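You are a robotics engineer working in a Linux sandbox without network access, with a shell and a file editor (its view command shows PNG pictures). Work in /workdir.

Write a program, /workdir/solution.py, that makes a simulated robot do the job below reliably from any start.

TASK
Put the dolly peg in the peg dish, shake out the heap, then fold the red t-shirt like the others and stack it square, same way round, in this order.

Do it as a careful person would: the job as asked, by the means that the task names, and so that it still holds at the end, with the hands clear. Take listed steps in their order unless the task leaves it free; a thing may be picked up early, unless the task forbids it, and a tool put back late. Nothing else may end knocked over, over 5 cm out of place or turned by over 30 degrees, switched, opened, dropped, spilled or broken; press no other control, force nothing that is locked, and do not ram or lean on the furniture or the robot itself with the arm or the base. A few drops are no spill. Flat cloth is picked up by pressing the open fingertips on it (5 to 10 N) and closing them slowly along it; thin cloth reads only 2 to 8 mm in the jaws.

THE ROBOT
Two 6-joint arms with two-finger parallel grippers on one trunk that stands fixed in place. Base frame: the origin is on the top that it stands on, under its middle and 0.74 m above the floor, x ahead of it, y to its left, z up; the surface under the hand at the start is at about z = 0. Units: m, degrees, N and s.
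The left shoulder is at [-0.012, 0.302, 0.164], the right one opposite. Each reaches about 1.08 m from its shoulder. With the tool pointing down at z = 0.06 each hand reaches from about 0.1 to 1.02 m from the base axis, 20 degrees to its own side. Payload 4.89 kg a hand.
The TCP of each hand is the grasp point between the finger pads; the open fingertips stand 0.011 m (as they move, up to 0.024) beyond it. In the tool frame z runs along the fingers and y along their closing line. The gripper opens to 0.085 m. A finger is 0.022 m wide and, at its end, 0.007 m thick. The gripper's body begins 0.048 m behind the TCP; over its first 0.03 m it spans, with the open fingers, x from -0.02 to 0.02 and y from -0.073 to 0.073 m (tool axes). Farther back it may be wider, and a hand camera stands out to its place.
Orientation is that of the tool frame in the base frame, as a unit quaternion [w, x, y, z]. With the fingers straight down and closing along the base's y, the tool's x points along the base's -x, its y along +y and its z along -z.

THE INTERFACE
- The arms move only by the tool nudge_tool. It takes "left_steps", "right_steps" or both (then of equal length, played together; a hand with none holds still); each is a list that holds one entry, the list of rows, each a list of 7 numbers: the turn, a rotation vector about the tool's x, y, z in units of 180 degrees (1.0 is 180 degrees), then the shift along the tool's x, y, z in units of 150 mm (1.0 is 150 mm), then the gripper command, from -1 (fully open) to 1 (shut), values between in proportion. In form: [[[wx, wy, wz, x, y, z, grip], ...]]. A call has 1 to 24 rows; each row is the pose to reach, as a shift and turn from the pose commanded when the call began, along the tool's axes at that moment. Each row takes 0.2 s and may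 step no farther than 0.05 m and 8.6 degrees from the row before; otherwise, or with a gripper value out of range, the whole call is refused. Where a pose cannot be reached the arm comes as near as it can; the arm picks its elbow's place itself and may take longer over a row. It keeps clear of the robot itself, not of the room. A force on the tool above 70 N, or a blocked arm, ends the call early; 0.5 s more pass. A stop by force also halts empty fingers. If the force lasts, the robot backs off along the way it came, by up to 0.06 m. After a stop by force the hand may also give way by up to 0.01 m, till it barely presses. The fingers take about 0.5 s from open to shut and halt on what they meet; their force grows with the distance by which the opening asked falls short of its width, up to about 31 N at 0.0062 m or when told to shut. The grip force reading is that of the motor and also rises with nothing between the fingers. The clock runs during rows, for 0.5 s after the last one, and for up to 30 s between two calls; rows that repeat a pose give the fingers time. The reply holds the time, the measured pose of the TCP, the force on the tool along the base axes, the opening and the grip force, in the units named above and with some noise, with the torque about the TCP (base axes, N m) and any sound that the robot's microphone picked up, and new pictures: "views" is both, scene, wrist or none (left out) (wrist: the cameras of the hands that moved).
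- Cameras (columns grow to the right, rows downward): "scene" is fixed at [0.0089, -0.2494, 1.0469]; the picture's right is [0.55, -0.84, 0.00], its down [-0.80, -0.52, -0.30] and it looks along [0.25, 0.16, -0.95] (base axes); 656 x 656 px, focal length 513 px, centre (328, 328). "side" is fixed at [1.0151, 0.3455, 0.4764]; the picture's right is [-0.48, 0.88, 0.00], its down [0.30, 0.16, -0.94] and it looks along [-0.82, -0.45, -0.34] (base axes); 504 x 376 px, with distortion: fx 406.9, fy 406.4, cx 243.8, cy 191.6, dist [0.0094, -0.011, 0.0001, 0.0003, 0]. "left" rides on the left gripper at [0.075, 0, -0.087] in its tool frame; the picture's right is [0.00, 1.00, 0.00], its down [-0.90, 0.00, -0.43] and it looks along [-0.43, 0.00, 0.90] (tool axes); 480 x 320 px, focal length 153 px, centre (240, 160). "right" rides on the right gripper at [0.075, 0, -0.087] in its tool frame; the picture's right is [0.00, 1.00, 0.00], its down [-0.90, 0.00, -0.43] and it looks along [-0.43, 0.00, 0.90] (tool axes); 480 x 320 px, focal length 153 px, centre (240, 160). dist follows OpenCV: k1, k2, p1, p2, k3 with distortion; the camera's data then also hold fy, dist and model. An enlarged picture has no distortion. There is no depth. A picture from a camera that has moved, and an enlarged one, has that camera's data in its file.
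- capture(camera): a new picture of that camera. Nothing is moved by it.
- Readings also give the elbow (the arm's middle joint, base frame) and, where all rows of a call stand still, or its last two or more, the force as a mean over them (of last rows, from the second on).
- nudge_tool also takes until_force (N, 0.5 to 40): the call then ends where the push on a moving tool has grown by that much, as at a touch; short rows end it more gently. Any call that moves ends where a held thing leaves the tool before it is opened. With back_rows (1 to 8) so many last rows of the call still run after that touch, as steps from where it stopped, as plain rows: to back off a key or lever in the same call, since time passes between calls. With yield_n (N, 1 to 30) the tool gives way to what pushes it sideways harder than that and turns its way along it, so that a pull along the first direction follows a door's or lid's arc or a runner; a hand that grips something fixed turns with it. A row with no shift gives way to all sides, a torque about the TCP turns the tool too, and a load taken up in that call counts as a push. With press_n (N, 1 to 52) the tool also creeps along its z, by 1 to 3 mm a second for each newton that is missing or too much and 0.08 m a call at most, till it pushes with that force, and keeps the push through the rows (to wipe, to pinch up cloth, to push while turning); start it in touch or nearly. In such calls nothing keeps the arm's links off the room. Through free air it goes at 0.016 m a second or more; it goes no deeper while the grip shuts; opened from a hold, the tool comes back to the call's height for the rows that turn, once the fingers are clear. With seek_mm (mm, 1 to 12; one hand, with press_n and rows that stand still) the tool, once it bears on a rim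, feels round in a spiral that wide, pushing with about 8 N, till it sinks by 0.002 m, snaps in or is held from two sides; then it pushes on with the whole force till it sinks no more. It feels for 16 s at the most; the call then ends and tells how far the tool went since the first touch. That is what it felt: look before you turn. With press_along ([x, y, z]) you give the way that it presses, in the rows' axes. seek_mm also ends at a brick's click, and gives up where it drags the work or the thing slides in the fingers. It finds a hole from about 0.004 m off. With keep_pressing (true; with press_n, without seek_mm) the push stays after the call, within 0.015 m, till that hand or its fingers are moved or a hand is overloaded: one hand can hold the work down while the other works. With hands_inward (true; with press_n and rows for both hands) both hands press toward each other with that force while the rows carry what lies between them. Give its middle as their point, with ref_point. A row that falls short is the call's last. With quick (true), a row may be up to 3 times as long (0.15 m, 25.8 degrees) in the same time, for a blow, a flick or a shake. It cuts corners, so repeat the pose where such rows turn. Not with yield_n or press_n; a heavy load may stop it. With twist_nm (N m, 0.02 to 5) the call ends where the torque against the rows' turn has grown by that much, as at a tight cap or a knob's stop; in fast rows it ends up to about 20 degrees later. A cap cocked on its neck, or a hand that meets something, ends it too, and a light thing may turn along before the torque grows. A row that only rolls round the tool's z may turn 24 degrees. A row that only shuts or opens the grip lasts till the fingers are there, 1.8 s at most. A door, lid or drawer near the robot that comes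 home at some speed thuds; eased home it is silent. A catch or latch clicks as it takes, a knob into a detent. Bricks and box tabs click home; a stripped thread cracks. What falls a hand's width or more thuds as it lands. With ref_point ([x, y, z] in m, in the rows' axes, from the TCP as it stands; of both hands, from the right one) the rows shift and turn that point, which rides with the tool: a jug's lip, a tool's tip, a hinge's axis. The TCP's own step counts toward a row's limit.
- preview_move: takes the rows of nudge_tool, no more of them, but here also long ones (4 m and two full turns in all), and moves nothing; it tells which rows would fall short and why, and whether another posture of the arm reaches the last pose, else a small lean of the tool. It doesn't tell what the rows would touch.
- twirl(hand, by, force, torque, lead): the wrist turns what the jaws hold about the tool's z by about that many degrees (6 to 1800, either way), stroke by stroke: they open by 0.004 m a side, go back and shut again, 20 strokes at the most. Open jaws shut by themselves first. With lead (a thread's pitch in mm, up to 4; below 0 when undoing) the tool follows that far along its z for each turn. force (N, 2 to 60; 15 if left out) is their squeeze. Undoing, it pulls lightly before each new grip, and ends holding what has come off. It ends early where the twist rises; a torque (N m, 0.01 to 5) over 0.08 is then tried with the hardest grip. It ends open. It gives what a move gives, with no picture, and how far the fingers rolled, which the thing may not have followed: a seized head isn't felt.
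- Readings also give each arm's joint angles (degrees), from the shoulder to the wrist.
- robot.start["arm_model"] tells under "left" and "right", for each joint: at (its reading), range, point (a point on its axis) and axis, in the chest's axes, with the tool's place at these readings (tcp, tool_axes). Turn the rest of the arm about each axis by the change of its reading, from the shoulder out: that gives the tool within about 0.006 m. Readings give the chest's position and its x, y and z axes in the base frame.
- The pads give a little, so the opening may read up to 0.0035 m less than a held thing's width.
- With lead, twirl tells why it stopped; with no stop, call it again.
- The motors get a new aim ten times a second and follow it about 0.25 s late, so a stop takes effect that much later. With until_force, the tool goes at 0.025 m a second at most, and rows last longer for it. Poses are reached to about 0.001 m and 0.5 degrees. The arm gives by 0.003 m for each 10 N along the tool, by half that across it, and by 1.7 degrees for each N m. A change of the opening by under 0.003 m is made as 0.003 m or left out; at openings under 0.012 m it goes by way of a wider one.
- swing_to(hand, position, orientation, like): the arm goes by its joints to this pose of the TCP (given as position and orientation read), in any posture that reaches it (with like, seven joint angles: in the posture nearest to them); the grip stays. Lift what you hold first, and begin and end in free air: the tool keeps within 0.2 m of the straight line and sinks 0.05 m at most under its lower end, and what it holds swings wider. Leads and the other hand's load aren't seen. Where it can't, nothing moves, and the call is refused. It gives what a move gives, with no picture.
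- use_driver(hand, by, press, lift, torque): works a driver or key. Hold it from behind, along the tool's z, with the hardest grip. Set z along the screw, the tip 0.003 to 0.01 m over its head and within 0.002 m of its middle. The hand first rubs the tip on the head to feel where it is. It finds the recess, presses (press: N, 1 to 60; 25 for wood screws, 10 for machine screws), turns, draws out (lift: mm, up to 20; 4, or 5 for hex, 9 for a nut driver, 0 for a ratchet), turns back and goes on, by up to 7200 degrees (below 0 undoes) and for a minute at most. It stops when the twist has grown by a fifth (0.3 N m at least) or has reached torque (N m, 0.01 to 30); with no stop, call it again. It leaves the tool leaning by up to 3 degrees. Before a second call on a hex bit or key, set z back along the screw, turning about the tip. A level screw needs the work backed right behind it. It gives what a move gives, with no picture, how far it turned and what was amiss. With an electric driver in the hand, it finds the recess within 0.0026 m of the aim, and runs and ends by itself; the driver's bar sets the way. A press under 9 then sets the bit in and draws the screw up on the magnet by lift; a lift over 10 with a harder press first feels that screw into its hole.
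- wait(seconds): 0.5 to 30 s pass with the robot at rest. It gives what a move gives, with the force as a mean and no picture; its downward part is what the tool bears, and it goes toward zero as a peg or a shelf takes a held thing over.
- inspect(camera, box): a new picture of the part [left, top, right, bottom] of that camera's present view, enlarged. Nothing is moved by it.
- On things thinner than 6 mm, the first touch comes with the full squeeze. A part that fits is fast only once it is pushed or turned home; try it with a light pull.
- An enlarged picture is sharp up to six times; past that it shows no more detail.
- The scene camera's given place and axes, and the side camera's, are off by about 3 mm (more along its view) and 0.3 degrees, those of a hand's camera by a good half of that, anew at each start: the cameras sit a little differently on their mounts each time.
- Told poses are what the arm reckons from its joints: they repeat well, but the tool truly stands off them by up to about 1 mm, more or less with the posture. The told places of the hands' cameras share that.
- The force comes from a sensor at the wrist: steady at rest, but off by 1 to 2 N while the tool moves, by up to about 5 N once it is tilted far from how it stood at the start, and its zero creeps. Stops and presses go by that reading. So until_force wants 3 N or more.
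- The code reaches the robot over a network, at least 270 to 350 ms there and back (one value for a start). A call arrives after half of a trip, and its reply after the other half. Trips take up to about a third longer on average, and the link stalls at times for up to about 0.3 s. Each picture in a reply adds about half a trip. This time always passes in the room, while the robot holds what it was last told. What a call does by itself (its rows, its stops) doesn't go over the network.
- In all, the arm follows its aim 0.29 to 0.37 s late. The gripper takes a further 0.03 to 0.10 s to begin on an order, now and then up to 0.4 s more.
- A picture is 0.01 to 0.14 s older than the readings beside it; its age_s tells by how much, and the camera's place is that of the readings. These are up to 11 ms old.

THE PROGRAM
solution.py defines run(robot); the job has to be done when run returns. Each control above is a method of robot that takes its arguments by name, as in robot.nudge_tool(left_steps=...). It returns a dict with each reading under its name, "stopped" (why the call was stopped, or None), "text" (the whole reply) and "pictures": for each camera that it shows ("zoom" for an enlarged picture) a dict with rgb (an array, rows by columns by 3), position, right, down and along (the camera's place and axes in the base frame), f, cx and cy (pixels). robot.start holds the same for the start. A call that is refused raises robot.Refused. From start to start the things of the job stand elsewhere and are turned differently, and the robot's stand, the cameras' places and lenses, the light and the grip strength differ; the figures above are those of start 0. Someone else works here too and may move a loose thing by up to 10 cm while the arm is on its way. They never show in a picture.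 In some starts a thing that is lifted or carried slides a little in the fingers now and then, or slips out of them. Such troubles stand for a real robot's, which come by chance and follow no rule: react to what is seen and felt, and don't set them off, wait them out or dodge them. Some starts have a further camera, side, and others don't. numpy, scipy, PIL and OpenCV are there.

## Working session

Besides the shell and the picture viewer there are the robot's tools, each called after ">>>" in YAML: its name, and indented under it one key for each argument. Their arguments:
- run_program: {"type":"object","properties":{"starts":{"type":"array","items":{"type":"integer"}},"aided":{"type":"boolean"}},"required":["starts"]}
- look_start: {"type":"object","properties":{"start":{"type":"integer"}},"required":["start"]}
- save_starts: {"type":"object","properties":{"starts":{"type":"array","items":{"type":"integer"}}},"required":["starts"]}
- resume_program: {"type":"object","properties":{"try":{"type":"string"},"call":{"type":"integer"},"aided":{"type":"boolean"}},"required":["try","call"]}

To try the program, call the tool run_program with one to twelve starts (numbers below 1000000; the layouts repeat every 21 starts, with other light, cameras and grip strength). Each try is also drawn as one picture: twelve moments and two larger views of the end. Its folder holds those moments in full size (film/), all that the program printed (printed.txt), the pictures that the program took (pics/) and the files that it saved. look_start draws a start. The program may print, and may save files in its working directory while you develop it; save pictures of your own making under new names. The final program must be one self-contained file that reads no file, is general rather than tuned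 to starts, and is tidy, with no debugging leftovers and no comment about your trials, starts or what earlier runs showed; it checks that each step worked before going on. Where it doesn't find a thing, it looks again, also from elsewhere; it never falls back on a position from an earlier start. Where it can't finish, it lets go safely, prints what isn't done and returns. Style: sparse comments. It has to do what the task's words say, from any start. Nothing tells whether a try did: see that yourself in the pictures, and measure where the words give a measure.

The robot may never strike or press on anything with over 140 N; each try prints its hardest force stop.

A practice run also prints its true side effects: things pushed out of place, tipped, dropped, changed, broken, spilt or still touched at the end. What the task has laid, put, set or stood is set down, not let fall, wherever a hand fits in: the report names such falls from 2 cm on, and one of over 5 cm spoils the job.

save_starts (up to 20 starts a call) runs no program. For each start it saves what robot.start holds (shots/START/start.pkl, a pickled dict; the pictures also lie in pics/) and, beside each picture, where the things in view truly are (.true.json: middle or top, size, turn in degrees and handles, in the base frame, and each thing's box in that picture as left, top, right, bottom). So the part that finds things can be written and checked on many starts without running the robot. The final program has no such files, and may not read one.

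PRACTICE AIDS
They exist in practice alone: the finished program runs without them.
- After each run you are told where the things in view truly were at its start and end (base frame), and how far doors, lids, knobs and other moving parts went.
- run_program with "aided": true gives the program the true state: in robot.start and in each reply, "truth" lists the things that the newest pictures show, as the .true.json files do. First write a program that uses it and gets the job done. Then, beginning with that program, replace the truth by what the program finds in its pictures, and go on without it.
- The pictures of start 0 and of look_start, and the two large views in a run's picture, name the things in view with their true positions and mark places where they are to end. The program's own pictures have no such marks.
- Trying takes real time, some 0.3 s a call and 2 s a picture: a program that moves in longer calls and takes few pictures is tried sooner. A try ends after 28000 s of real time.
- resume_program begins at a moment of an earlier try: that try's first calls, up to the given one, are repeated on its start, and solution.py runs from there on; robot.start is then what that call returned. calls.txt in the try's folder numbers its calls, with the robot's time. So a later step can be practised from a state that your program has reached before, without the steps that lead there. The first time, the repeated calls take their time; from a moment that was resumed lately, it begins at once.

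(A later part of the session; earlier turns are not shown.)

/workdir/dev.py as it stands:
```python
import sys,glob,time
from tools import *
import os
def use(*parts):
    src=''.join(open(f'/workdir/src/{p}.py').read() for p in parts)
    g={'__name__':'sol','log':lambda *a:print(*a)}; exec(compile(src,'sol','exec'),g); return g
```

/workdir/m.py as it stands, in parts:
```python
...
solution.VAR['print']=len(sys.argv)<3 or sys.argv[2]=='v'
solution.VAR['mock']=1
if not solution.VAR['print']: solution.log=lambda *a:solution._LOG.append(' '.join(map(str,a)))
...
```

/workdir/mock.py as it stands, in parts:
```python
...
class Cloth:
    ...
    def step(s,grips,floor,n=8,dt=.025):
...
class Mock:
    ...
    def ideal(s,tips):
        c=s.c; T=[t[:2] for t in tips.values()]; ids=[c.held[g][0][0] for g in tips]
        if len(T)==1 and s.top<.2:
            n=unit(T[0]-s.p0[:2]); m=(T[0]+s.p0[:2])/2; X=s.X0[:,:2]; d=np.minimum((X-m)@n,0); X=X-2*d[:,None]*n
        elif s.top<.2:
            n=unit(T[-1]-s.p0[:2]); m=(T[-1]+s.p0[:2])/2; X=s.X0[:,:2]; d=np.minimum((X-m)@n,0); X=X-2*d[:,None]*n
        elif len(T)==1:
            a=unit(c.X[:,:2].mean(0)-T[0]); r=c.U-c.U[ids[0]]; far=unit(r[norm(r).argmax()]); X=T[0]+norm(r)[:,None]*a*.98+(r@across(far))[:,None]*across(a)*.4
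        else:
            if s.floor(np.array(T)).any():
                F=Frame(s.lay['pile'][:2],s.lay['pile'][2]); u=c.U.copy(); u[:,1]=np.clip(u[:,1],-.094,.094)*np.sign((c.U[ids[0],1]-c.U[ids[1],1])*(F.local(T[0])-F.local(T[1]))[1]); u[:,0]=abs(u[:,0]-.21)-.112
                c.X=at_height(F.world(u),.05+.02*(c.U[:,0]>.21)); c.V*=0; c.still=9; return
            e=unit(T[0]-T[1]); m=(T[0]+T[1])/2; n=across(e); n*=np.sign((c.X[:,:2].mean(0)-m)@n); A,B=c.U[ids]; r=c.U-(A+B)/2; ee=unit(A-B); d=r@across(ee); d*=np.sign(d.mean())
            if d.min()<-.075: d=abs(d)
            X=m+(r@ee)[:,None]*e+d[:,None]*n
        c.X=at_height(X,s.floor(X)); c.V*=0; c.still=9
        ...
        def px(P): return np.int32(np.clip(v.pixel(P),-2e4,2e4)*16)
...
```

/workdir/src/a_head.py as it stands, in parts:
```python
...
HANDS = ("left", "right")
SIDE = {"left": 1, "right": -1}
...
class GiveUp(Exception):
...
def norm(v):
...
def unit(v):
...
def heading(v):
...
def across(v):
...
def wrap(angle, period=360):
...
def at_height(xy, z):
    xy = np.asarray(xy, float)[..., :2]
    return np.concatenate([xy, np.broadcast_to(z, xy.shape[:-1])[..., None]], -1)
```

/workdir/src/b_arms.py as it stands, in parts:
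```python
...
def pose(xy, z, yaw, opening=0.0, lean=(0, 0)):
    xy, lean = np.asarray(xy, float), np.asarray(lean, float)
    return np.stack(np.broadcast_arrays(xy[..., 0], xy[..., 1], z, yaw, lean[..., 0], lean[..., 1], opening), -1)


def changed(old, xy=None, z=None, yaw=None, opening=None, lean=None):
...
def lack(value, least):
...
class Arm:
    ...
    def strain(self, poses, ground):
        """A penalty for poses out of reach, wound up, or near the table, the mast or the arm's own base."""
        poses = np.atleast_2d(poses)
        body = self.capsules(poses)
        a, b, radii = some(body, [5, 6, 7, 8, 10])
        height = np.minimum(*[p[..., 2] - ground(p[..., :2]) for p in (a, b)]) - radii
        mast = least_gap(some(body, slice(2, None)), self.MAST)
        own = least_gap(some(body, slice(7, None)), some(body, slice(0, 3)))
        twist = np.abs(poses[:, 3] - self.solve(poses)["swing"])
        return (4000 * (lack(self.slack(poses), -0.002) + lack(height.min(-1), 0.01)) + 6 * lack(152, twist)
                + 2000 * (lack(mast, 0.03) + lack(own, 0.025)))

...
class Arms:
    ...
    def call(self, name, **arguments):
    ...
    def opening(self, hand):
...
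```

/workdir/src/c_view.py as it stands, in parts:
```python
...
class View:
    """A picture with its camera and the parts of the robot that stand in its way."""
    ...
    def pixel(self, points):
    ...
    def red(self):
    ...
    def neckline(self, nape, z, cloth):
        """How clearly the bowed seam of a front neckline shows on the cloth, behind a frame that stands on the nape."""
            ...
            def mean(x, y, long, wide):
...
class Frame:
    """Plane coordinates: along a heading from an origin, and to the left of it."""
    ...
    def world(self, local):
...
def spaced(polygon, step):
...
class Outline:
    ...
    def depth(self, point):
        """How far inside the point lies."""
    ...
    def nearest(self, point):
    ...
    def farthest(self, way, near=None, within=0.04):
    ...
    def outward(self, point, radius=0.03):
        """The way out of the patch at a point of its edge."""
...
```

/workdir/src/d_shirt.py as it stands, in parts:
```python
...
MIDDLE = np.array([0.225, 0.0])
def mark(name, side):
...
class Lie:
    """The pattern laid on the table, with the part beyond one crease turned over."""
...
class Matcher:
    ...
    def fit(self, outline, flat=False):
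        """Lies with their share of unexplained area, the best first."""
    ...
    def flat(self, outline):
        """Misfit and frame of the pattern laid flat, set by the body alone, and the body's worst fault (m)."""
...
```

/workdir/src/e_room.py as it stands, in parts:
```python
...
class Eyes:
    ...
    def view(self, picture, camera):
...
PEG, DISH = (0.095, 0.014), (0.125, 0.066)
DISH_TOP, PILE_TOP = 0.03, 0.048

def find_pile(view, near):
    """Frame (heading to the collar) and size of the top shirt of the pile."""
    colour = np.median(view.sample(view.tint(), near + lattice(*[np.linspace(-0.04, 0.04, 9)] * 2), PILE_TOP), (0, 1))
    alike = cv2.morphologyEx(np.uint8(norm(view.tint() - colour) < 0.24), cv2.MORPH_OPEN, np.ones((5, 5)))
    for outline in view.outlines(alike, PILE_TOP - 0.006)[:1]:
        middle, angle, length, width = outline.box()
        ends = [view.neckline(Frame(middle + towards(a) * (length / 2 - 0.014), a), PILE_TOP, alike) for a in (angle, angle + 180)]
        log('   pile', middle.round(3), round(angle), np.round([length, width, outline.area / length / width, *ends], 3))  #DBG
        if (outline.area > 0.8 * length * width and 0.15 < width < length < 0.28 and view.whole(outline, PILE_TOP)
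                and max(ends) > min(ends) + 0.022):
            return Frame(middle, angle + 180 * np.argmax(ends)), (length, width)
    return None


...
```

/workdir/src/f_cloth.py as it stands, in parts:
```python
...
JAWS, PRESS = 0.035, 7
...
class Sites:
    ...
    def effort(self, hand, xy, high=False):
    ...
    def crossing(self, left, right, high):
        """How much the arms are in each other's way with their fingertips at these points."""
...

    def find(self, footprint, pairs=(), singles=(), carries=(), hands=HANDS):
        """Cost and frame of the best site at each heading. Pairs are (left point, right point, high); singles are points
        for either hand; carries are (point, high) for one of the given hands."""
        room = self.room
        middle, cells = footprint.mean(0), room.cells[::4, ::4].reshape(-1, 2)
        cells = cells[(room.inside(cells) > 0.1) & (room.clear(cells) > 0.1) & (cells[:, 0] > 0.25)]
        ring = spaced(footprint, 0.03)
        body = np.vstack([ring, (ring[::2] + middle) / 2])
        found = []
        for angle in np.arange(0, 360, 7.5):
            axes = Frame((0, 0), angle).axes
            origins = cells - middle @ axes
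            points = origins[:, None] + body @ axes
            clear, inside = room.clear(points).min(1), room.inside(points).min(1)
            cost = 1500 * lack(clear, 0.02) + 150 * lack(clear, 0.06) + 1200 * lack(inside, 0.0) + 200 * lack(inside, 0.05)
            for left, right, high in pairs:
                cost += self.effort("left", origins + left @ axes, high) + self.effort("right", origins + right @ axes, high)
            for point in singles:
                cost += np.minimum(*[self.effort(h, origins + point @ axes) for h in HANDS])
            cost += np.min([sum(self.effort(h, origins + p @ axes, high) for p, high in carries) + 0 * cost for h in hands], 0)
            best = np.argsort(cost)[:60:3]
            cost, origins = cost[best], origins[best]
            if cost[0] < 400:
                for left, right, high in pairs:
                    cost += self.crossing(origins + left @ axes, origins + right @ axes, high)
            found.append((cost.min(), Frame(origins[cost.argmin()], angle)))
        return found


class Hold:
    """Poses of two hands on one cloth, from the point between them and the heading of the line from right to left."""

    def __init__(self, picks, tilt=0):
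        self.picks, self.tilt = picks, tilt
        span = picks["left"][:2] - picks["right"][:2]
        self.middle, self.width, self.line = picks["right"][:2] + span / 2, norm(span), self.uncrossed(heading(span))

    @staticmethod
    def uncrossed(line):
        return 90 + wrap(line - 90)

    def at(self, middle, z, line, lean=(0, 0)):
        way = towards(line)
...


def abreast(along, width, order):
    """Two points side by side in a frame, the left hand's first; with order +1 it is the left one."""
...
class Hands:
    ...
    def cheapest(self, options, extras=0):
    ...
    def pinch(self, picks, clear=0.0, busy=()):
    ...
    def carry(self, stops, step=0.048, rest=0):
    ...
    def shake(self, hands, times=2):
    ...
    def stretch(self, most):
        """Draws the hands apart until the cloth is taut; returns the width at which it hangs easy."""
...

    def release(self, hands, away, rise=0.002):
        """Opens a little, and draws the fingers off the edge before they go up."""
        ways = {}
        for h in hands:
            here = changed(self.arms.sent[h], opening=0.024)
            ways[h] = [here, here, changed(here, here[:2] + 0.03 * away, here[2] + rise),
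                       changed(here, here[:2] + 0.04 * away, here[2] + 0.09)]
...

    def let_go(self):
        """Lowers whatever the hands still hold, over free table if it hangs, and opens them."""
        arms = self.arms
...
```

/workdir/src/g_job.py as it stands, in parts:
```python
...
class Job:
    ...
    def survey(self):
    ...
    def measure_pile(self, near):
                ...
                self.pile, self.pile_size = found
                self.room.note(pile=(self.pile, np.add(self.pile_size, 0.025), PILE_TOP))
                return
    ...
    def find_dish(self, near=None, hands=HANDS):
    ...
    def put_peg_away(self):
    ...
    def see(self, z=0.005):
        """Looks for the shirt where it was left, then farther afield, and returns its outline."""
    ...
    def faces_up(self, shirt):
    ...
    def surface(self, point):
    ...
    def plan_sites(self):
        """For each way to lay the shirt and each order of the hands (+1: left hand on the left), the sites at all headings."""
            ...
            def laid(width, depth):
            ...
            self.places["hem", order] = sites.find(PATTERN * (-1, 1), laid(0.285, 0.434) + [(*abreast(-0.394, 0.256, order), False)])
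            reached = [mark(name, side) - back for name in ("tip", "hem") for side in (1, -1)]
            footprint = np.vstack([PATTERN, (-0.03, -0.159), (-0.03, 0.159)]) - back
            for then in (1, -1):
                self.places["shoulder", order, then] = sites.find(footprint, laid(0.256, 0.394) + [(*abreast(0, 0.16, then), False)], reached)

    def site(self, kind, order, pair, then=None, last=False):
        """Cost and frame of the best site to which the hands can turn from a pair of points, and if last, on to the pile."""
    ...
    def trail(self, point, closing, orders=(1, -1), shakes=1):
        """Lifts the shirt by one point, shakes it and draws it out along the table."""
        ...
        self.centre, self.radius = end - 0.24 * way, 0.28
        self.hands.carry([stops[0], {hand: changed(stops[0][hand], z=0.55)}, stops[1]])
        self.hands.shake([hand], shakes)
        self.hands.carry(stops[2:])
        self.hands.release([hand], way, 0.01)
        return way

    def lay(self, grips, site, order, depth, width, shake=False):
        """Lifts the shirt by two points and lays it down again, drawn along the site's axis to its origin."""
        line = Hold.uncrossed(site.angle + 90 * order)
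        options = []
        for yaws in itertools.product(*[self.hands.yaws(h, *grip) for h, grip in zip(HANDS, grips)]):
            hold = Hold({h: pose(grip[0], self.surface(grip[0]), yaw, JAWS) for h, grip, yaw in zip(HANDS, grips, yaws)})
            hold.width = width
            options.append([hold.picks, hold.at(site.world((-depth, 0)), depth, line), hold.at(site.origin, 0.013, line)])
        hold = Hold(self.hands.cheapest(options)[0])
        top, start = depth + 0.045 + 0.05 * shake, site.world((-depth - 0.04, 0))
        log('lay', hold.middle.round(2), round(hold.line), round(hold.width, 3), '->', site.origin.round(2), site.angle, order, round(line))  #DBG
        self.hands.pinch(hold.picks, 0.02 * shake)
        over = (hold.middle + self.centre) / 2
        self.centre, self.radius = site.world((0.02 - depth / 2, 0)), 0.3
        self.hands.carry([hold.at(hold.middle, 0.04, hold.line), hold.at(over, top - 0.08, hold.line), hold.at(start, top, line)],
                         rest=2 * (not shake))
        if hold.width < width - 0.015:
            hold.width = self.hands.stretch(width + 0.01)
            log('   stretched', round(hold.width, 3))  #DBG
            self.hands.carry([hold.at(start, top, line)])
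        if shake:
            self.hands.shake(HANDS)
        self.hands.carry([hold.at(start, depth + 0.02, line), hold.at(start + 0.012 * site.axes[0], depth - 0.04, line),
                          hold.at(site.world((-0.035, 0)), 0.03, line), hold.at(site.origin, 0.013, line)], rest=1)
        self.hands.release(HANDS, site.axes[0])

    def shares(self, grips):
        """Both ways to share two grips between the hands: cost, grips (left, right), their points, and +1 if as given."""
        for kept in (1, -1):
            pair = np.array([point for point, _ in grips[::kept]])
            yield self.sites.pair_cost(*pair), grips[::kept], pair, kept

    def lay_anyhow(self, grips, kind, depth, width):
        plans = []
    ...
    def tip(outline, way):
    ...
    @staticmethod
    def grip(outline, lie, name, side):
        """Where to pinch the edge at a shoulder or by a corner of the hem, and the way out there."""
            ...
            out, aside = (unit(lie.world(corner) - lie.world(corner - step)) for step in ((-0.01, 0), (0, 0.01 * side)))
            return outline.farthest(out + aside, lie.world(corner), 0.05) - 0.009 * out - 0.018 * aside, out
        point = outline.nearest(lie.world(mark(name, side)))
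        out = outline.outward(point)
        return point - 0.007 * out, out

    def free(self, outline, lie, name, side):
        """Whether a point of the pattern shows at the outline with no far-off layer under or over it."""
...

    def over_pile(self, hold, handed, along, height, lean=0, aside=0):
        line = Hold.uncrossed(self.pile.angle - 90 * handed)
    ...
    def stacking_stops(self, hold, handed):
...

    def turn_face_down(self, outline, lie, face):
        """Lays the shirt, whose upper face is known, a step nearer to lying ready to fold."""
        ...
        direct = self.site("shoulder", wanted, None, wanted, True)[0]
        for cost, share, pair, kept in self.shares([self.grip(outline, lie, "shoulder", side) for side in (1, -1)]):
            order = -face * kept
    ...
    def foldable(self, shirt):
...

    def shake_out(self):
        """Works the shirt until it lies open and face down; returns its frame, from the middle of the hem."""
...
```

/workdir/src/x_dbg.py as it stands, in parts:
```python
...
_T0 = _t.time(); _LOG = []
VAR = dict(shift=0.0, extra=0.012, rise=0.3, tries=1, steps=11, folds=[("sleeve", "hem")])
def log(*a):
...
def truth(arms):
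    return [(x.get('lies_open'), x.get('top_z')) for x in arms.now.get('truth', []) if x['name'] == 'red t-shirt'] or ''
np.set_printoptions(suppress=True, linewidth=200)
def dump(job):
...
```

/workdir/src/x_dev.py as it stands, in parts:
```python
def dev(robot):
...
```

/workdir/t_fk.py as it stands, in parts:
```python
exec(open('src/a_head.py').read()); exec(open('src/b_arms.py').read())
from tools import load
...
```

View /workdir/v/a.jpg

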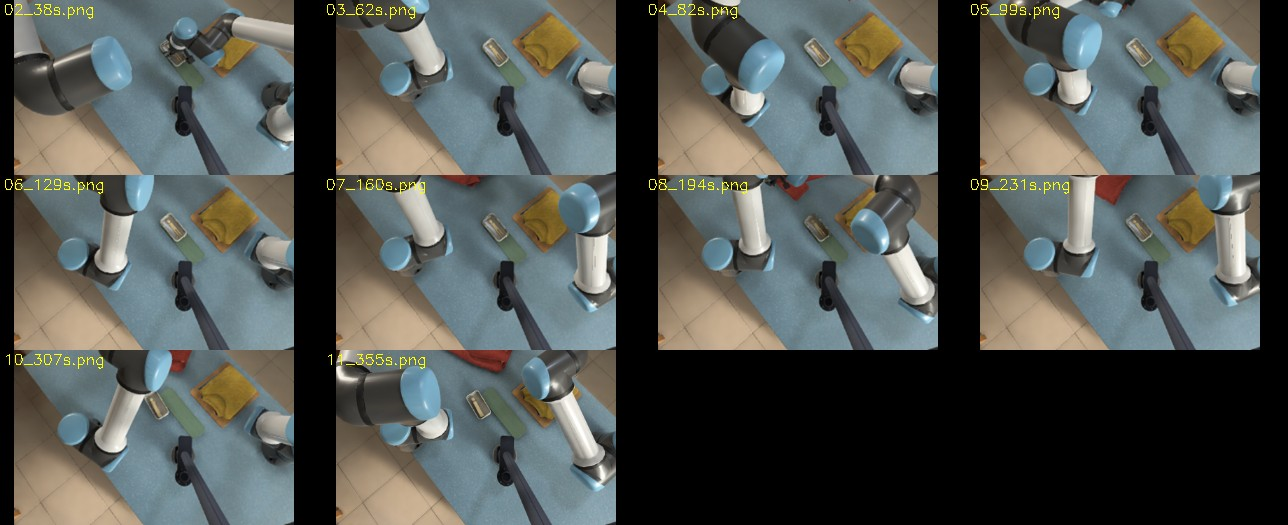

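```bash
cd /workdir && cp -r src old/src_015 && python3 - <<'EOF'
import re
def sub(path, old, new, count=1):
    s=open(path).read(); assert old in s, (path, old); open(path,'w').write(s.replace(old,new,count))
sub('src/b_arms.py','lack(own, 0.025)','lack(own, 0.045)')
sub('src/e_room.py','return Frame(middle, angle + 180 * np.argmax(ends)), (length, width)','return Frame(middle, angle + 180 * np.argmax(ends)), np.array([length, width]) + 2 * PILE_RIM')
sub('src/e_room.py','DISH_TOP, PILE_TOP = 0.03, 0.048','DISH_TOP, PILE_TOP, PILE_RIM = 0.03, 0.048, 0.005')
sub('src/g_job.py','np.add(self.pile_size, 0.025)','self.pile_size + 0.018')
s=open('src/f_cloth.py').read()
a=s.index('    def find(self, footprint'); b=s.index('class Hold:')
s=s[:a]+'''    def find(self, footprint, pairs=(), shared=(), carries=(), hands=HANDS):
        """Cost and frame of the best site at each heading. Pairs are (left point, right point, high); shared pairs may be
        taken either way round, or one by one; carries are (point, high) for one of the given hands."""
        room = self.room
        middle, cells = footprint.mean(0), room.cells[::4, ::4].reshape(-1, 2)
        cells = cells[(room.inside(cells) > 0.1) & (room.clear(cells) > 0.1) & (cells[:, 0] > 0.25)]
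        ring = spaced(footprint, 0.03)
        body = np.vstack([ring, (ring[::2] + middle) / 2])

        def costs(origins, axes, exact):
            def both(left, right, high=False):
                left, right = origins + left @ axes, origins + right @ axes
                return self.effort("left", left, high) + self.effort("right", right, high) + (exact and self.crossing(left, right, high))
            points = origins[:, None] + body @ axes
            clear, inside = room.clear(points).min(1), room.inside(points).min(1)
            cost = 1500 * lack(clear, 0.025) + 400 * lack(clear, 0.07) + 1200 * lack(inside, 0.01) + 250 * lack(inside, 0.05)
            cost += sum(both(*pair) for pair in pairs)
            for pair in shared:
                singly = sum(np.minimum(*[self.effort(h, origins + point @ axes) for h in HANDS]) for point in pair)
                cost += np.minimum.reduce([both(*pair), both(*pair[::-1]), singly + 50])
            return cost + np.min([sum(self.effort(h, origins + p @ axes, high) for p, high in carries) + 0 * cost for h in hands], 0)

        found = []
        for angle in np.arange(0, 360, 7.5):
            axes = Frame((0, 0), angle).axes
            origins = cells - middle @ axes
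            cost = costs(origins, axes, False)
            best = np.argsort(cost)[:60:3]
            origins = origins[best]
            cost = costs(origins, axes, True) if cost.min() < 400 else cost[best]
            found.append((cost.min(), Frame(origins[cost.argmin()], angle)))
        return found


'''+s[b:]
s=s.replace('''    def release(self, hands, away, rise=0.002):
        """Opens a little, and draws the fingers off the edge before they go up."""
        ways = {}
        for h in hands:
            here = changed(self.arms.sent[h], opening=0.024)
''','''    def release(self, aways, rise=0.002, opening=0.024):
        """Opens a little, and draws the fingers off the edge before they go up."""
        ways = {}
        for h, away in aways.items():
            here = changed(self.arms.sent[h], opening=opening)
''')
s=s.replace('''    def let_go(self):''','''    def share_out(self, grips):
        """Cost, and first and last poses, of the best way to give the hands grips, each (point, way out, path)."""
        options = []
        for hands in itertools.permutations(HANDS, len(grips)):
            for yaws in itertools.product(*[self.yaws(h, *grip[:2]) for h, grip in zip(hands, grips)]):
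                options.append([{h: pose(grip[0], 0, yaw, JAWS) for h, grip, yaw in zip(hands, grips, yaws)},
                                {h: pose(grip[2][-1], 0.011, yaw) for h, grip, yaw in zip(hands, grips, yaws)}])
        return min(((self.cost(stops), stops[0]) for stops in options), key=first)

    def lead(self, grips, away):
        """Pinches points of the edge and leads them along their paths."""
        picks = self.share_out(grips)[1]
        ways = {h: pose(path, path[:, 2], pick[3]) for (h, pick), (_, _, path) in zip(picks.items(), grips)}
        for (h, way), grip in zip(ways.items(), grips):  #DBG
            if grip[2].shape[1] > 3: way[:, 3:6] += grip[2][:, 3:6]  #DBG
        self.pinch(picks, 0, list(ways.values()))
        self.carry([dict(zip(ways, stop)) for stop in zip(*ways.values())], 0.03, rest=1)
        self.release(dict.fromkeys(picks, away))

    def let_go(self):''')
s=s.replace('''    def hold_out(''','''XX''') if False else s
open('src/f_cloth.py','w').write(s)
sub('src/a_head.py','xy = np.asarray(xy, float)[..., :2]','xy = np.asarray(xy, float)[..., :2]')

s=open('src/g_job.py').read()
s=s.replace('''            reached = [mark(name, side) - back for name in ("tip", "hem") for side in (1, -1)]
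''','''            sides = [[mark(name, side) - back for name in ("tip", "hem")] for side in (1, -1)]
''')
s=s.replace('''                self.places["shoulder", order, then] = sites.find(footprint, laid(0.256, 0.394) + [(*abreast(0, 0.16, then), False)], reached)''',
'''                halving = [(*abreast(along, 0.14, then), False) for along in (0.015, -0.385)]
                self.places["shoulder", order, then] = sites.find(footprint, laid(0.256, 0.394) + halving, sides)''')
s=s.replace("self.hands.release([hand], way, 0.01)","self.hands.release({hand: way}, 0.01)")
s=s.replace("self.hands.carry([stops[0], {hand: changed(stops[0][hand], z=0.55)}, stops[1]])","self.hands.carry([stops[0], {hand: changed(stops[0][hand], z=0.59)}, stops[1]])")
a=s.index('    def lay(self, grips'); b=s.index('    def shares(self')
s=s[:a]+'''    def lay(self, grips, site, order, depth, width, shake=False):
        """Lifts the shirt by two points and lays it down again, drawn along the site's axis to its origin."""
        line = Hold.uncrossed(site.angle + 90 * order)
        options = []
        for yaws in itertools.product(*[self.hands.yaws(h, *grip) for h, grip in zip(HANDS, grips)]):
            hold = Hold({h: pose(grip[0], self.surface(grip[0]), yaw, JAWS) for h, grip, yaw in zip(HANDS, grips, yaws)})
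            hold.width = width
            options.append([hold.picks, hold.at(site.world((-depth, 0)), depth, line), hold.at(site.origin, 0.013, line)])
        hold = Hold(self.hands.cheapest(options)[0])
        top, start = depth + 0.08 + 0.04 * shake, site.world((-depth - 0.04, 0))
        log('lay', hold.middle.round(2), round(hold.line), round(hold.width, 3), '->', site.origin.round(2), site.angle, order, round(line))  #DBG
        self.hands.pinch(hold.picks, 0.02 * shake)
        over = (hold.middle + self.centre) / 2
        self.centre, self.radius = site.world((0.02 - depth / 2, 0)), 0.3
        self.hands.carry([hold.at(hold.middle, 0.04, hold.line), hold.at(over, top - 0.12, hold.line), hold.at(over, top, hold.line),
                          hold.at(start, top, line)], rest=3 * (not shake))
        if hold.width < width - 0.015:
            hold.width = self.hands.stretch(width + 0.01)
            log('   stretched', round(hold.width, 3))  #DBG
            self.hands.carry([hold.at(start, top, line)])
        if shake:
            self.hands.shake(HANDS)
        kind = VAR.get('lay', 0); hold.width += 0.012 * (kind == 3)  #DBG
        toe = lambda stop, k=1: {h: changed(p, yaw=p[3] + 35 * k * (kind == 1) * SIDE[h] * order) for h, p in stop.items()}  #DBG
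        stops = [toe(hold.at(start, depth + 0.02, line)), toe(hold.at(start + 0.012 * site.axes[0], depth - 0.04, line)),
                 toe(hold.at(site.world((-0.18 - 0.055 * (kind == 2), 0)), 0.15, line)), toe(hold.at(site.world((-0.09 - 0.04 * (kind == 2), 0)), 0.075, line), 0.7),
                 hold.at(site.world((-0.035, 0)), 0.03, line), hold.at(site.origin, 0.013, line)]
        if 'lay' in VAR:  #DBG
            self.hands.carry(stops[:3]); snap(self, at_height(site.world((-0.2, 0)), 0.08), 0.22); stops = stops[3:]  #DBG
        self.hands.carry(stops, rest=1)
        self.hands.release(dict.fromkeys(HANDS, site.axes[0]))

'''+s[b:]
a=s.index('    def over_pile(self'); b=s.index('    def turn_face_down(self')
s=s[:a]+'''    def stacking_stops(self, hold, handed, along=0.07, aside=0.0):
        """Poses that lay a folded shirt on the pile, fold first, when it is held so far from its middle."""
        line, hang = Hold.uncrossed(self.pile.angle - 90 * handed), along + self.pile_size[0] / 2
        return [hold.at(self.pile.world((along - short, aside)), PILE_TOP + height, line)
                for short, height in ((hang + 0.012, hang + 0.06), (hang + 0.012, hang + 0.015), (hang - 0.012, hang - 0.035), (0.095, 0.1), (0, 0.02))]

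    def handedness(self):
        """+1 if the left hand had better bring the wearer's left shoulder to the pile, else -1."""
        costs = {}
        for handed, flips in itertools.product((1, -1), itertools.product((0, 1), repeat=2)):
            spots = self.pile.world(abreast(0, 0.13, -handed))
            picks = {h: pose(spot, 0, self.hands.yaws(h, spot, self.pile.axes[1])[flip]) for h, spot, flip in zip(HANDS, spots, flips)}
            costs[handed, flips] = self.hands.cost(self.stacking_stops(Hold(picks, 10), handed)[::2])
        log('handedness', np.round(list(costs.values())))  #DBG
        return min(costs, key=costs.get)[0]

'''+s[b:]
a=s.index('    def shake_out(self'); 
s=s[:a]+'''    def loosen(self, outline, way, fruitless):
        """One step on a shirt whose shape tells nothing yet; returns the way along which it was drawn out, if it was."""
        if way is None:
            return self.trail(*self.corner(outline), shakes=2)
        length, kind = np.ptp(outline.ring @ way), fruitless % 4
        if kind == 3:
            offs = (outline.ring - outline.farthest(way)) @ across(unit(outline.farthest(way) - outline.farthest(-way)))
            return self.trail(*self.tip(outline, across(way) * np.sign(offs[np.abs(offs).argmax()])), shakes=3)
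        if length < 0.455 - 0.004 * fruitless:
            return self.trail(*self.tip(outline, -way))
        return self.lay_anyhow([self.tip(outline, way * end) for end in (1, -1)], "ends", 0.3, 0.52)

    def shake_out(self):
        """Works the shirt until it lies open and face down; returns its frame, from the middle of the hem, and outline."""
        way, fruitless, lays, misses = None, 0, 0, 0
        for _ in range(VAR['steps']):
            outline = self.see()
            misfit, lie = self.matcher.fit(outline)[0]
            flat_misfit, shirt, fault = self.matcher.flat(outline)
            log('   fit %.2f flat %.2f fault %.3f' % (misfit, flat_misfit, fault), lie.numbers.round(2))  #DBG
            last_way, way, face = way, None, 0
            if flat_misfit < 0.18:
                face = 1 if self.faces_up(shirt) else -1
                if face < 0 and fault < 0.012 + 0.004 * lays + VAR.get('slack', 0) and self.foldable(shirt):
                    return shirt, outline
                misfit, lie = flat_misfit, Lie(*shirt.world(MIDDLE), shirt.angle)
            pair = [name for name in ("shoulder", "hem") if misfit < 0.18 and all(self.free(outline, lie, name, s) for s in (1, -1))]
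            try:
                if not pair or misses > 1:
                    way, fruitless = self.loosen(outline, last_way, fruitless), fruitless + 1
                elif "hem" in pair and (lays % 4 == 3 or len(pair) == 1):
                    lays += 1
                    self.lay_anyhow([self.grip(outline, lie, "hem", s, misses) for s in (1, -1)], "hem", 0.434, 0.285)
                elif face:
                    lays += 1
                    way = self.turn_face_down(outline, lie, face, misses)
                else:
                    self.lay_anyhow([self.grip(outline, lie, "shoulder", s, misses) for s in (1, -1)], "shoulder", 0.394, 0.256)
                fruitless, misses = 0 if pair else fruitless, 0
            except Dropped:
                log('   DROPPED', [self.arms.opening(h) for h in HANDS])  #DBG
                misses += 1
                self.hands.let_go()
        raise GiveUp("the shirt would not lie open")

    # ------------------------------------------------------------ folding and stacking

    def tried(self, step, *arguments, z=0.005):
        """Does a step with the cloth, lets go safely if it fails, and returns the outline that is left."""
        try:
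            step(*arguments)
        except Dropped:
            log('   DROPPED', [self.arms.opening(h) for h in HANDS])  #DBG
            self.hands.let_go()
        return self.see(z)

    def spread_sleeve(self, shirt, outline, side):
        """Lifts a curled sleeve by its upper seam and lays it out again."""
        seam = np.linspace(mark("shoulder", side), mark("tip", side), 25)
        shown = np.cumprod([outline.depth(p) > -0.012 for p in shirt.world(seam)]).sum()
        spot = seam[np.clip(shown - 4, 3, 19)]
        out = unit(across(seam[0] - seam[-1]) * side) @ shirt.axes
        point = outline.nearest(shirt.world(spot))
        offsets = np.array([(-0.01, -0.005, 0.04), (-0.04, -0.025, 0.095), (-0.04, -0.015, 0.075), (-0.02, 0, 0.035), (0, 0.004, 0.011)])
        path = np.c_[shirt.world(spot + offsets[:, :2] * (1, side)), offsets[:, 2]]
        kind = VAR['spread']; k = np.array([0.3, 1, 1, 0.7, 0])[:, None]  #DBG
        path = np.c_[path, k * 45 * side * (kind == 2), k * 30 * side * shirt.axes[1] * (kind == 1)]  #DBG
        if kind == 3:  #DBG
            point = outline.farthest(unit((-0.3, side)) @ shirt.axes, shirt.world((0.31, side * 0.2)), 0.07); out = outline.outward(point)  #DBG
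            end = shirt.world(np.array((0.325, side * 0.24)) if norm(shirt.local(point) - seam[0]) < 0.14 else (0.27, side * 0.215))  #DBG
            path = np.c_[np.linspace(point, end, 4), [0.03, 0.05, 0.04, 0.011]]  #DBG
        log('spread', side, 'kind', kind, 'shown', shown)  #DBG
        self.hands.lead([(point - 0.007 * out, out, path)], out)

    def fold_grip(self, shirt, outline, name, side):
        """Point, way out and path of a place on the edge that is turned in to give the pile's width."""
        ahead, aside = shirt.axes * [[1], [side]]
        if name == "hem":
            corner = outline.farthest(aside - 0.6 * ahead, shirt.world(mark(name, side)), 0.08)
            point, out = outline.nearest(corner + 0.02 * ahead + 0.005 * aside), aside
        else:
            point = outline.farthest(aside, shirt.world((0.32, side * 0.22)), 0.1)
            band = outline.ring[(norm(outline.ring - point) < 0.06) & ((point - outline.ring) @ aside < 0.02)]
            point = outline.nearest(band.mean(0))
            out = outline.outward(point)
        along, far = shirt.local(point) * (1, side)
        start, end = point - 0.007 * out, shirt.world((along, side * (self.pile_size[1] + (0.009 if name == "hem" else 0.016) - far)))
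        log('   grip', name, np.round([along, far], 3))  #DBG
        turn = np.linspace(0, np.pi, 7)[1:]
        return start, out, at_height(start + np.outer((1 - np.cos(turn)) / 2, end - start), 0.012 * turn / np.pi + 0.3 * norm(end - start) * np.sin(turn))

    def fold_side(self, shirt, outline, side):
        """Turns one side in: with both hands where they can, and then what still stands out."""
        for attempt in range(4):
            over = side * edges(shirt, outline)[(1 - side) // 2] - self.pile_size[1] / 2
            log('   over', side, over.round(3))  #DBG
            names = [name for name, worst in (("sleeve", over[3:].max()), ("hem", over[0])) if worst > 0.016]
            if not names:
                break
            grips = [self.fold_grip(shirt, outline, name, side) for name in names]
            cost = self.hands.share_out(grips)[0]
            log('fold', side, names, round(cost))  #DBG
            outline = self.tried(self.hands.lead, grips[:1] if cost > 80 else grips, -side * shirt.axes[1])
        return outline

    def halve(self, shirt, outline, deeper):
        """Brings the shoulders of the strip over onto its hem."""
        ahead, aside = shirt.axes
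        middle, options = edges(shirt, outline)[:, 2:].mean(), []
        for order in (1, -1):
            corners = {h: outline.farthest(ahead + 1.2 * SIDE[h] * order * aside) for h in HANDS}
            for yaws in itertools.product(*[self.hands.yaws(h, corners[h], ahead) for h in HANDS]):
                hold = Hold({h: pose(corners[h] - 0.016 * SIDE[h] * order * aside - (0.013 + deeper) * ahead, 0, yaw, 0.045,
                                     -3 * ahead - 8 * SIDE[h] * order * aside) for h, yaw in zip(HANDS, yaws)}, 8)
                options.append([hold.picks, hold.at(shirt.world((0.02, 0)), 0.03, hold.line, -20 * ahead)])
        hold = Hold(self.hands.cheapest(options)[0], 8)
        along, off = shirt.local(hold.middle) - (0, middle)
        off += edges(shirt, outline)[:, :2].mean()
        log('halve', np.round([along, off, hold.width], 3))  #DBG
        self.hands.pinch(hold.picks, 0.016)
        hold.width += 0.01
        end = 0.437 - along + VAR.get('end', 0)
        self.hands.carry([hold.at(shirt.world((s, off)), z, hold.line, -lean * ahead) for s, z, lean in (
            (along - 0.02, 0.06, 0), (along - 0.09, 0.14, 0), (0.21, 0.185, 0), (end + 0.1, 0.13, 10), (end, 0.035, 25))], 0.03, rest=1)
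        self.centre, self.radius = shirt.world((0.11, 0)), 0.18
        self.hands.release(dict.fromkeys(HANDS, -ahead), 0.015)

    def measure_folded(self, outline, angle):
        """Frame (from the middle, heading to the collar) and size of the folded shirt."""
        def size_at(turn):
            return np.ptp(Frame((0, 0), turn).local(outline.ring), axis=0)
        frame = Frame(outline.centre, min(angle + np.arange(-20, 21), key=lambda turn: size_at(turn).prod()))
        local = frame.local(outline.ring)
        frame, size = Frame(frame.world((local.max(0) + local.min(0)) / 2), frame.angle), size_at(frame.angle)
        nape = Frame(frame.world((size[0] / 2 - 0.014, 0)), frame.angle)
        collar = self.view.neckline(nape, self.surface(frame.origin) + 0.022, self.view.red())
        log('folded', frame.origin.round(3), round(frame.angle), 'size', size.round(3), 'fill %.2f collar %.3f' % (outline.area / size.prod(), collar))  #DBG
        return frame, size

    def stack(self, folded, outline, deeper):
        """Takes the folded shirt by both sides near its collar and lays it on the pile."""
        ahead, aside = folded.axes
        local, options, handeds = folded.local(outline.ring), [], []
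        along = local[:, 0].max() - 0.05 - deeper
        band = local[np.abs(local[:, 0] - along) < 0.012, 1]
        for handed in (1, -1):
            spots = folded.world([(along, band.max() - 0.018 - deeper), (along, band.min() + 0.018 + deeper)])[::-handed]
            for yaws in itertools.product(*[self.hands.yaws(h, spot, aside) for h, spot in zip(HANDS, spots)]):
                hold = Hold({h: pose(spot, 0, yaw, 0.055, 10 * SIDE[h] * handed * aside) for h, spot, yaw in zip(HANDS, spots, yaws)}, 10)
                options.append([hold.picks, *self.stacking_stops(hold, handed, along, (band.max() + band.min()) / 2)])
        picks, *stops = self.hands.cheapest(options)
        hold = Hold(picks, 10)
        log('stack', hold.middle.round(3), round(hold.line), 'width %.3f along %.3f' % (hold.width, along))  #DBG
        self.hands.pinch(picks, 0.02)
        top = stops[0]["left"][2]
        self.hands.carry([hold.at(hold.middle - 0.03 * ahead, 0.1, hold.line), hold.at(hold.middle - 0.12 * ahead, top, hold.line), stops[0]], rest=3)
        self.centre, self.radius = self.pile.origin, 0.18
        self.hands.carry(stops[1:], 0.03, rest=1)
        out = unit(stops[-1]["left"][:2] - stops[-1]["right"][:2])
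        self.hands.release({h: SIDE[h] * out for h in HANDS}, 0.015, 0.04)

    def do_shirt(self):
        self.plan_sites()
        dump(self)  #DBG
        shirt, outline = self.shake_out()
        rng = np.random.default_rng(VAR.get('start', 0))
        for count in range(VAR['cycles']):
            if count:
                VAR['lay'] = int(rng.integers(4))
                lie = Lie(*shirt.world(MIDDLE), shirt.angle)
                VAR['out'] = 0.025 * (VAR['lay'] == 3)
                log('LAY', VAR['lay'])
                outline = self.tried(self.turn_face_down, outline, lie, -1, 0)
                VAR['out'] = 0; del VAR['lay']
                misfit, shirt, fault = self.matcher.flat(outline)
                log('   flat %.2f fault %.3f' % (misfit, fault))
                if misfit > 0.2:
                    shirt, outline = self.shake_out()
            log('REACH', [round(sleeve_reach(shirt, outline, side), 3) for side in (1, -1)])
            self.centre, self.radius = shirt.world(MIDDLE), 0.28
            for again in range(1 + (count == VAR['cycles'] - 1)):
                for side in (1, -1):
                    if sleeve_reach(shirt, outline, side) < 0.215:
                        VAR['spread'] = int(rng.integers(4))
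                        before = sleeve_reach(shirt, outline, side)
                        outline = self.tried(self.spread_sleeve, shirt, outline, side)
                        misfit, shirt, fault = self.matcher.flat(outline)
                        log('SPREAD', VAR['spread'], side, '%.3f -> %.3f flat %.2f fault %.3f' % (before, sleeve_reach(shirt, outline, side), misfit, fault))
        for side in (1, -1):
            outline = self.fold_side(shirt, outline, side)
        log('strip', edges(shirt, outline).round(3).tolist())
        for attempt in range(3):
            outline = self.tried(self.halve, shirt, outline, 0.006 * attempt, z=0.012)
            if np.ptp(outline.ring @ shirt.axes[0]) < 0.38:
                break
        folded, size = self.measure_folded(outline, shirt.angle + 180)
        snap(self, at_height(folded.origin, 0.02), 0.15)
        self.measure_pile(self.pile.origin)
        outline = self.tried(self.stack, folded, outline, 0, z=PILE_TOP + 0.015)
        folded, size = self.measure_folded(outline, self.pile.angle)
        log('RESULT', self.pile.local(folded.origin).round(3), round(wrap(folded.angle - self.pile.angle)), (size - self.pile_size).round(3))
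        snap(self, at_height(folded.origin, 0.06), 0.15)


def edges(shirt, outline):
    """The left and right edges of the outline, sideways in the shirt's frame, from the hem to the shoulders."""
    local = shirt.local(outline.ring)
    bands = [local[np.argsort(np.abs(local[:, 0] - along))[:40], 1] for along in (0.035, 0.13, 0.21, 0.28, 0.35)]
    return np.array([[band.max() for band in bands], [band.min() for band in bands]])


def sleeve_reach(shirt, outline, side):
    local = shirt.local(outline.ring)
    return (side * local[np.abs(local[:, 0] - 0.33) < 0.04, 1]).max(initial=0)


def run(robot):
    if dev(robot): return  #DBG
    job = Job(robot)
    try:
        job.survey()
        if VAR['peg']: job.put_peg_away()
        else: job.find_dish()
        job.do_shirt()
    except (GiveUp, robot.Refused) as reason:
        print("Not done:", reason)
        if job.hands:
            job.hands.let_go()
'''
s=s.replace('def grip(outline, lie, name, side):','def grip(outline, lie, name, side, misses=0):')
s=s.replace('''0.05) - 0.009 * out - 0.018 * aside, out''','''0.05) - (0.009 + 0.008 * misses) * out - 0.018 * aside, out''')
s=s.replace('''        point = outline.nearest(lie.world(mark(name, side)))
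        out = outline.outward(point)
        return point - 0.007 * out, out''','''        point = outline.nearest(lie.world(mark(name, side) + VAR.get('out', 0) * np.array([-0.44, 0.9 * side])))
        out = outline.outward(point)
        return point - (0.007 + 0.008 * misses) * out, out''')
s=s.replace('def turn_face_down(self, outline, lie, face):','def turn_face_down(self, outline, lie, face, misses):')
s=s.replace('self.shares([self.grip(outline, lie, "shoulder", side) for side in (1, -1)])','self.shares([self.grip(outline, lie, "shoulder", side, misses) for side in (1, -1)])')
open('src/g_job.py','w').write(s)
sub('src/x_dbg.py','''VAR = dict(shift=0.0, extra=0.012, rise=0.3, tries=1, steps=11, folds=[("sleeve", "hem")])''','''VAR = dict(steps=11, cycles=4, peg=False, slack=0.012)
SNAP = {}
def snap(job, centre, radius=0.2, c='side'):
    if VAR.get('mock') or c not in job.robot.start['pictures']: return
    v = View(job.robot.start['pictures'][c]); px = v.pixel(np.array(centre)); r = v.f * radius / norm(np.array(centre) - v.position)
    box = [int(b) for b in (max(px[0] - r * 1.3, 0), max(px[1] - r, 0), min(px[0] + r * 1.3, v.size[0]), min(px[1] + r, v.size[1]))]
    if box[2] > box[0] + 20 and box[3] > box[1] + 20: job.arms.call('inspect', camera=c, box=box)''')
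sub('src/x_dbg.py',"[(x.get('lies_open'), x.get('top_z'))","[(x.get('lies_open'), x.get('top_z'))")
sub('src/b_arms.py','''    xy, lean = np.asarray(xy, float), np.asarray(lean, float)
''','''    xy, lean = np.asarray(xy, float), np.asarray(lean, float)
''')
EOF
sh build.sh; sed -i "s/^solution.VAR\['mock'\]=1/solution.VAR['mock']=1; solution.VAR['cycles']=int(os.environ.get('CYC',1))/" m.py; (CYC=2 python3 m.py 3 v 2>&1 | grep -v "pinched\|score" | cut -c1-170 | tail -70)
```

```text
   pile [ 0.602 -0.26 ] 0 [0.229 0.191 0.993 0.005 0.1  ]
handedness [153.  29. 148.   8. 194.  55. 189.  40.]
see 15 [  0.298   0.347 126.474   0.174   0.163] 0.02 
   fit 2.37 flat 5.86 fault 0.229 [  0.24   0.41 222.01 269.93  -0.  ]
   costs [ 2. 67. 12. 17.]
trail left [0.38  0.351] [0.61 0.4 ] [ 0.28 -0.03]
see 41 [ 0.416  0.156 74.738  0.412  0.17 ] 0.044 
   fit 0.58 flat 2.15 fault 0.157 [  0.5    0.17  73.85 269.95  -0.  ]
   costs [  5.  19.  12. 149.]
trail left [0.529 0.326] [0.61 0.4 ] [ 0.28 -0.03]
see 66 [ 0.418  0.18  35.502  0.45   0.195] 0.047 
   fit 0.56 flat 1.96 fault 0.180 [ 0.38  0.22 66.3  90.   -0.  ]
ends [125, 132, 5, 1]
   costs [70.  4. 70. 14.]
lay [0.42 0.17] 53 0.441 -> [0.36 0.19] 165.0 -1 75
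   stretched 0.444
see 92 [ 0.496  0.138 74.884  0.512  0.295] 0.087 
   fit 0.03 flat 0.66 fault 0.113 [  0.4    0.16 302.95 221.91   0.05]
shoulder [16, 31, 23, 50]
   costs [1150.    8. 1215.  121.]
lay [0.49 0.02] 33 0.251 -> [0.57 0.34] 45.0 1 135
see 119 [  0.442   0.214 134.904   0.462   0.43 ] 0.141 
   fit 0.01 flat 0.01 fault 0.003 [ 0.45  0.22 44.88  0.94  1.  ]
   neckline 0.100
facing 1 [(60, -1), (105, 1), (114, -1), (66, 1)] 31
   costs [835.  24. 840.  24.]
lay [0.56 0.33] 135 0.248 -> [0.49 0.33] 105.0 -1 15
see 148 [ 0.533  0.16  15.004  0.463  0.431] 0.141 
   fit 0.02 flat 0.01 fault 0.003 [  0.53   0.17 105.1    0.98   1.01]
   neckline 0.005
   foldable 7 0.014 0.036
REACH [np.float64(0.231), np.float64(0.231)]
LAY 3
facing -1 [(48, 1), (45, -1), (121, 1), (100, -1)] 31
   costs [  9. 104.  82. 153.]
lay [0.49 0.31] 15 0.292 -> [0.56 0.36] 60.0 -1 -30
see 175 [  0.48    0.213 150.261   0.464   0.431] 0.141 
   flat 0.01 fault 0.003
REACH [np.float64(0.232), np.float64(0.232)]
   over 1 [0.058 0.057 0.056 0.115 0.13 ]
   grip sleeve [0.323 0.226]
   grip hem [0.024 0.158]
fold 1 ['sleeve', 'hem'] 13
see 190 [ 0.538  0.181 60.148  0.431  0.329] 0.11 
   over 1 [-0.002 -0.002 -0.002 -0.003 -0.003]
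   over -1 [0.057 0.057 0.056 0.114 0.13 ]
   grip sleeve [0.322 0.224]
   grip hem [0.023 0.157]
fold -1 ['sleeve', 'hem'] 1
see 205 [ 0.48   0.213 60.338  0.43   0.198] 0.079 
   over -1 [-0.003 -0.003 -0.002 -0.001 -0.002]
strip [[0.098, 0.097, 0.097, 0.098, 0.098], [-0.098, -0.098, -0.098, -0.099, -0.098]]
   costs [ 33.  33.  79.  70.  43.  43. 128. 128.]
halve [ 0.39  -0.002  0.156]
see 228 [  0.487   0.222 150.253   0.458   0.426] 0.138 
   costs [ 44.  50.  81.  86.  40.  46. 143. 149.]
halve [ 0.417 -0.004  0.278]
see 254 [  0.485   0.213 150.207   0.459   0.426] 0.137 
   costs [ 24.  33.  59.  65.  15.  20. 162. 168.]
halve [ 0.316 -0.004  0.427]
see 278 [  0.519   0.268 149.871   0.456   0.318] 0.105 
folded [0.518 0.268] 240 size [0.32  0.456] fill 0.72 collar 0.005
   pile [ 0.602 -0.26 ] 0 [0.23  0.19  0.99  0.005 0.1  ]
   costs [ 94.  65.  85.  35. 876. 680. 875. 672.]
stack [0.463 0.173] 150 width 0.379 along 0.110
   MOCK 135 over edge 60
see 309 [ 0.638 -0.261 89.958  0.419  0.389] 0.115 
folded [ 0.638 -0.261] 180 size [0.389 0.419] fill 0.70 collar 0.086
RESULT [-0.037  0.001] 0 [0.149 0.219]
== 3 cpu 24 sim 309 handedness trail trail ends lay shoulder lay facing lay REACH LAY facing lay REACH fold fold strip halve halve halve folded stack folded RESULT ['hand
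```

```bash
cd /workdir && sed -i 's/elif s.top<.2:/elif s.top<.24:/' mock.py && (python3 m.py 0,2,5,10,15,20,4 q > v/m1.txt 2>&1 & python3 m.py 1,8,12,17,11,16,9 q > v/m2.txt 2>&1; wait); cut -c1-420 v/m1.txt v/m2.txt; for i in 0 5 10 15 20 17; do echo == $i; grep -A30 -m1 "^REACH" v/mock$i.txt | grep -E "^fold |costs|^halve|^stack|RESULT" | cut -c1-150; done
```

```text
== 0 cpu 23 sim 175 handedness trail ends lay shoulder lay REACH fold fold strip halve folded stack folded RESULT ['handedness [51. 56. 61. 66. 36. 41. 82. 87.]'] [] [] 0
== 2 cpu 22 sim 198 handedness trail ends lay shoulder lay facing lay REACH fold fold strip halve folded stack folded RESULT ['handedness [393. 309.  39.  18.  93.  93.  30.  27.]'] [] [] 0
== 5 cpu 24 sim 172 handedness trail ends lay shoulder lay REACH fold fold strip halve folded stack folded RESULT ['handedness [ 42.  41.  12.  10. 232. 231.  16.  15.]'] [] [] 0
== 10 cpu 29 sim 209 handedness trail ends lay shoulder lay facing lay REACH fold fold strip halve folded stack folded RESULT ['handedness [215.  78.  91.  26.  84.  84.  73.  62.]'] [] [] 0
== 15 cpu 24 sim 204 handedness trail ends lay shoulder lay facing lay REACH fold fold strip halve folded stack folded RESULT ['handedness [395. 289.  70.  23. 101. 104.  39.  34.]'] [] [] 0
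== 20 cpu 22 sim 174 handedness trail ends lay shoulder lay REACH fold fold strip halve folded stack folded RESULT ['handedness [ 35.  34.  12.  10. 195. 193.  16.  14.]'] [] [] 0
== 4 cpu 22 sim 194 handedness trail ends lay shoulder lay facing lay REACH fold fold strip halve folded stack folded RESULT ['handedness [222.  97.  60.  18.  57.  58.  40.  33.]'] [] [] 0
== 1 cpu 21 sim 171 handedness trail ends lay shoulder lay REACH fold fold strip halve folded stack folded RESULT ['handedness [376.  31. 346.   8. 222.  96. 219.  81.]'] [] [] 0
== 8 cpu 22 sim 177 handedness trail ends lay shoulder lay REACH fold fold strip halve folded stack folded RESULT ['handedness [274.  28. 249.   8. 111.  71. 107.  60.]'] [] [] 0
== 12 cpu 23 sim 199 handedness trail ends lay shoulder lay facing lay REACH fold fold strip halve folded stack folded RESULT ['handedness [369. 277.  53.  17.  72.  70.  33.  24.]'] [] [] 0
== 17 cpu 25 sim 205 handedness trail ends lay shoulder lay facing lay REACH fold fold strip halve folded stack folded RESULT ['handedness [374. 243.  72.  25.  79.  97.  39.  39.]'] [] [] 0
== 11 cpu 24 sim 169 handedness trail ends lay shoulder lay REACH fold fold strip halve folded stack folded RESULT ['handedness [274.  51. 153.   9. 220.  94. 200.  75.]'] [] [] 0
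== 16 cpu 26 sim 197 handedness trail trail ends lay shoulder lay REACH fold fold strip halve folded stack folded RESULT ['handedness [ 75.  24.  71.   8. 358. 105. 354.  83.]'] [] [] 0
== 9 cpu 22 sim 196 handedness trail ends lay shoulder lay facing lay REACH fold fold strip halve folded stack folded RESULT ['handedness [407. 324.  38.  16. 104. 102.  29.  24.]'] [] [] 0
== 0
fold 1 ['sleeve', 'hem'] 4
fold -1 ['sleeve', 'hem'] 1
   costs [330. 330.  33.  25. 279. 293.  29.   5.]
halve [ 0.389 -0.002  0.166]
   costs [11761.  8364.  6275.  2861.    58.  2907.   116.  2914.]
stack [ 0.576 -0.059] 134 width 0.166 along 0.054
RESULT [ 0.002 -0.   ] 0 [-0.017 -0.007]
== 5
fold 1 ['sleeve', 'hem'] 327
fold -1 ['sleeve', 'hem'] 23
   costs [ 58.  22.  69.  13. 365. 382. 392. 385.]
halve [0.389 0.003 0.162]
   costs [ 45.  40.  10.   4. 611. 606. 174. 172.]
stack [0.461 0.433] 67 width 0.162 along 0.054
RESULT [ 0.002 -0.   ] 0 [-0.017 -0.006]
== 10
fold 1 ['sleeve', 'hem'] 4
fold -1 ['sleeve', 'hem'] 2
   costs [169.  11. 181.   6. 243.  37. 243.  39.]
halve [0.389 0.    0.165]
   costs [1131. 1107.  125.   43. 1899. 1894.  120.  118.]
stack [0.346 0.201] 45 width 0.167 along 0.054
RESULT [0.002 0.001] 0 [-0.017 -0.008]
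== 15
fold 1 ['sleeve', 'hem'] 5
fold -1 ['sleeve', 'hem'] 2
   costs [174.  13. 181.   6. 245.  33. 245.  32.]
halve [ 0.388 -0.001  0.17 ]
   costs [ 745.  731.   91.   32. 1454. 1448.   64.   64.]
stack [0.366 0.22 ] 45 width 0.170 along 0.053
RESULT [ 0.003 -0.   ] 0 [-0.017 -0.007]
== 20
fold 1 ['sleeve', 'hem'] 443
fold -1 ['sleeve', 'hem'] 40
   costs [ 63.  26.  72.  15. 572. 529. 595. 545.]
halve [0.389 0.006 0.158]
   costs [ 35.  30.  10.   5. 530. 506. 261. 256.]
stack [0.482 0.455] 67 width 0.159 along 0.055
RESULT [ 0.002 -0.   ] 0 [-0.016 -0.006]
== 17
fold 1 ['sleeve', 'hem'] 4
fold -1 ['sleeve', 'hem'] 2
   costs [155.  12. 167.   6. 237.  37. 237.  39.]
halve [ 0.388 -0.     0.172]
   costs [ 813.  797.   93.   32. 1562. 1557.   81.   77.]
stack [0.365 0.201] 45 width 0.172 along 0.054
RESULT [ 0.003 -0.   ] 0 [-0.016 -0.006]
```

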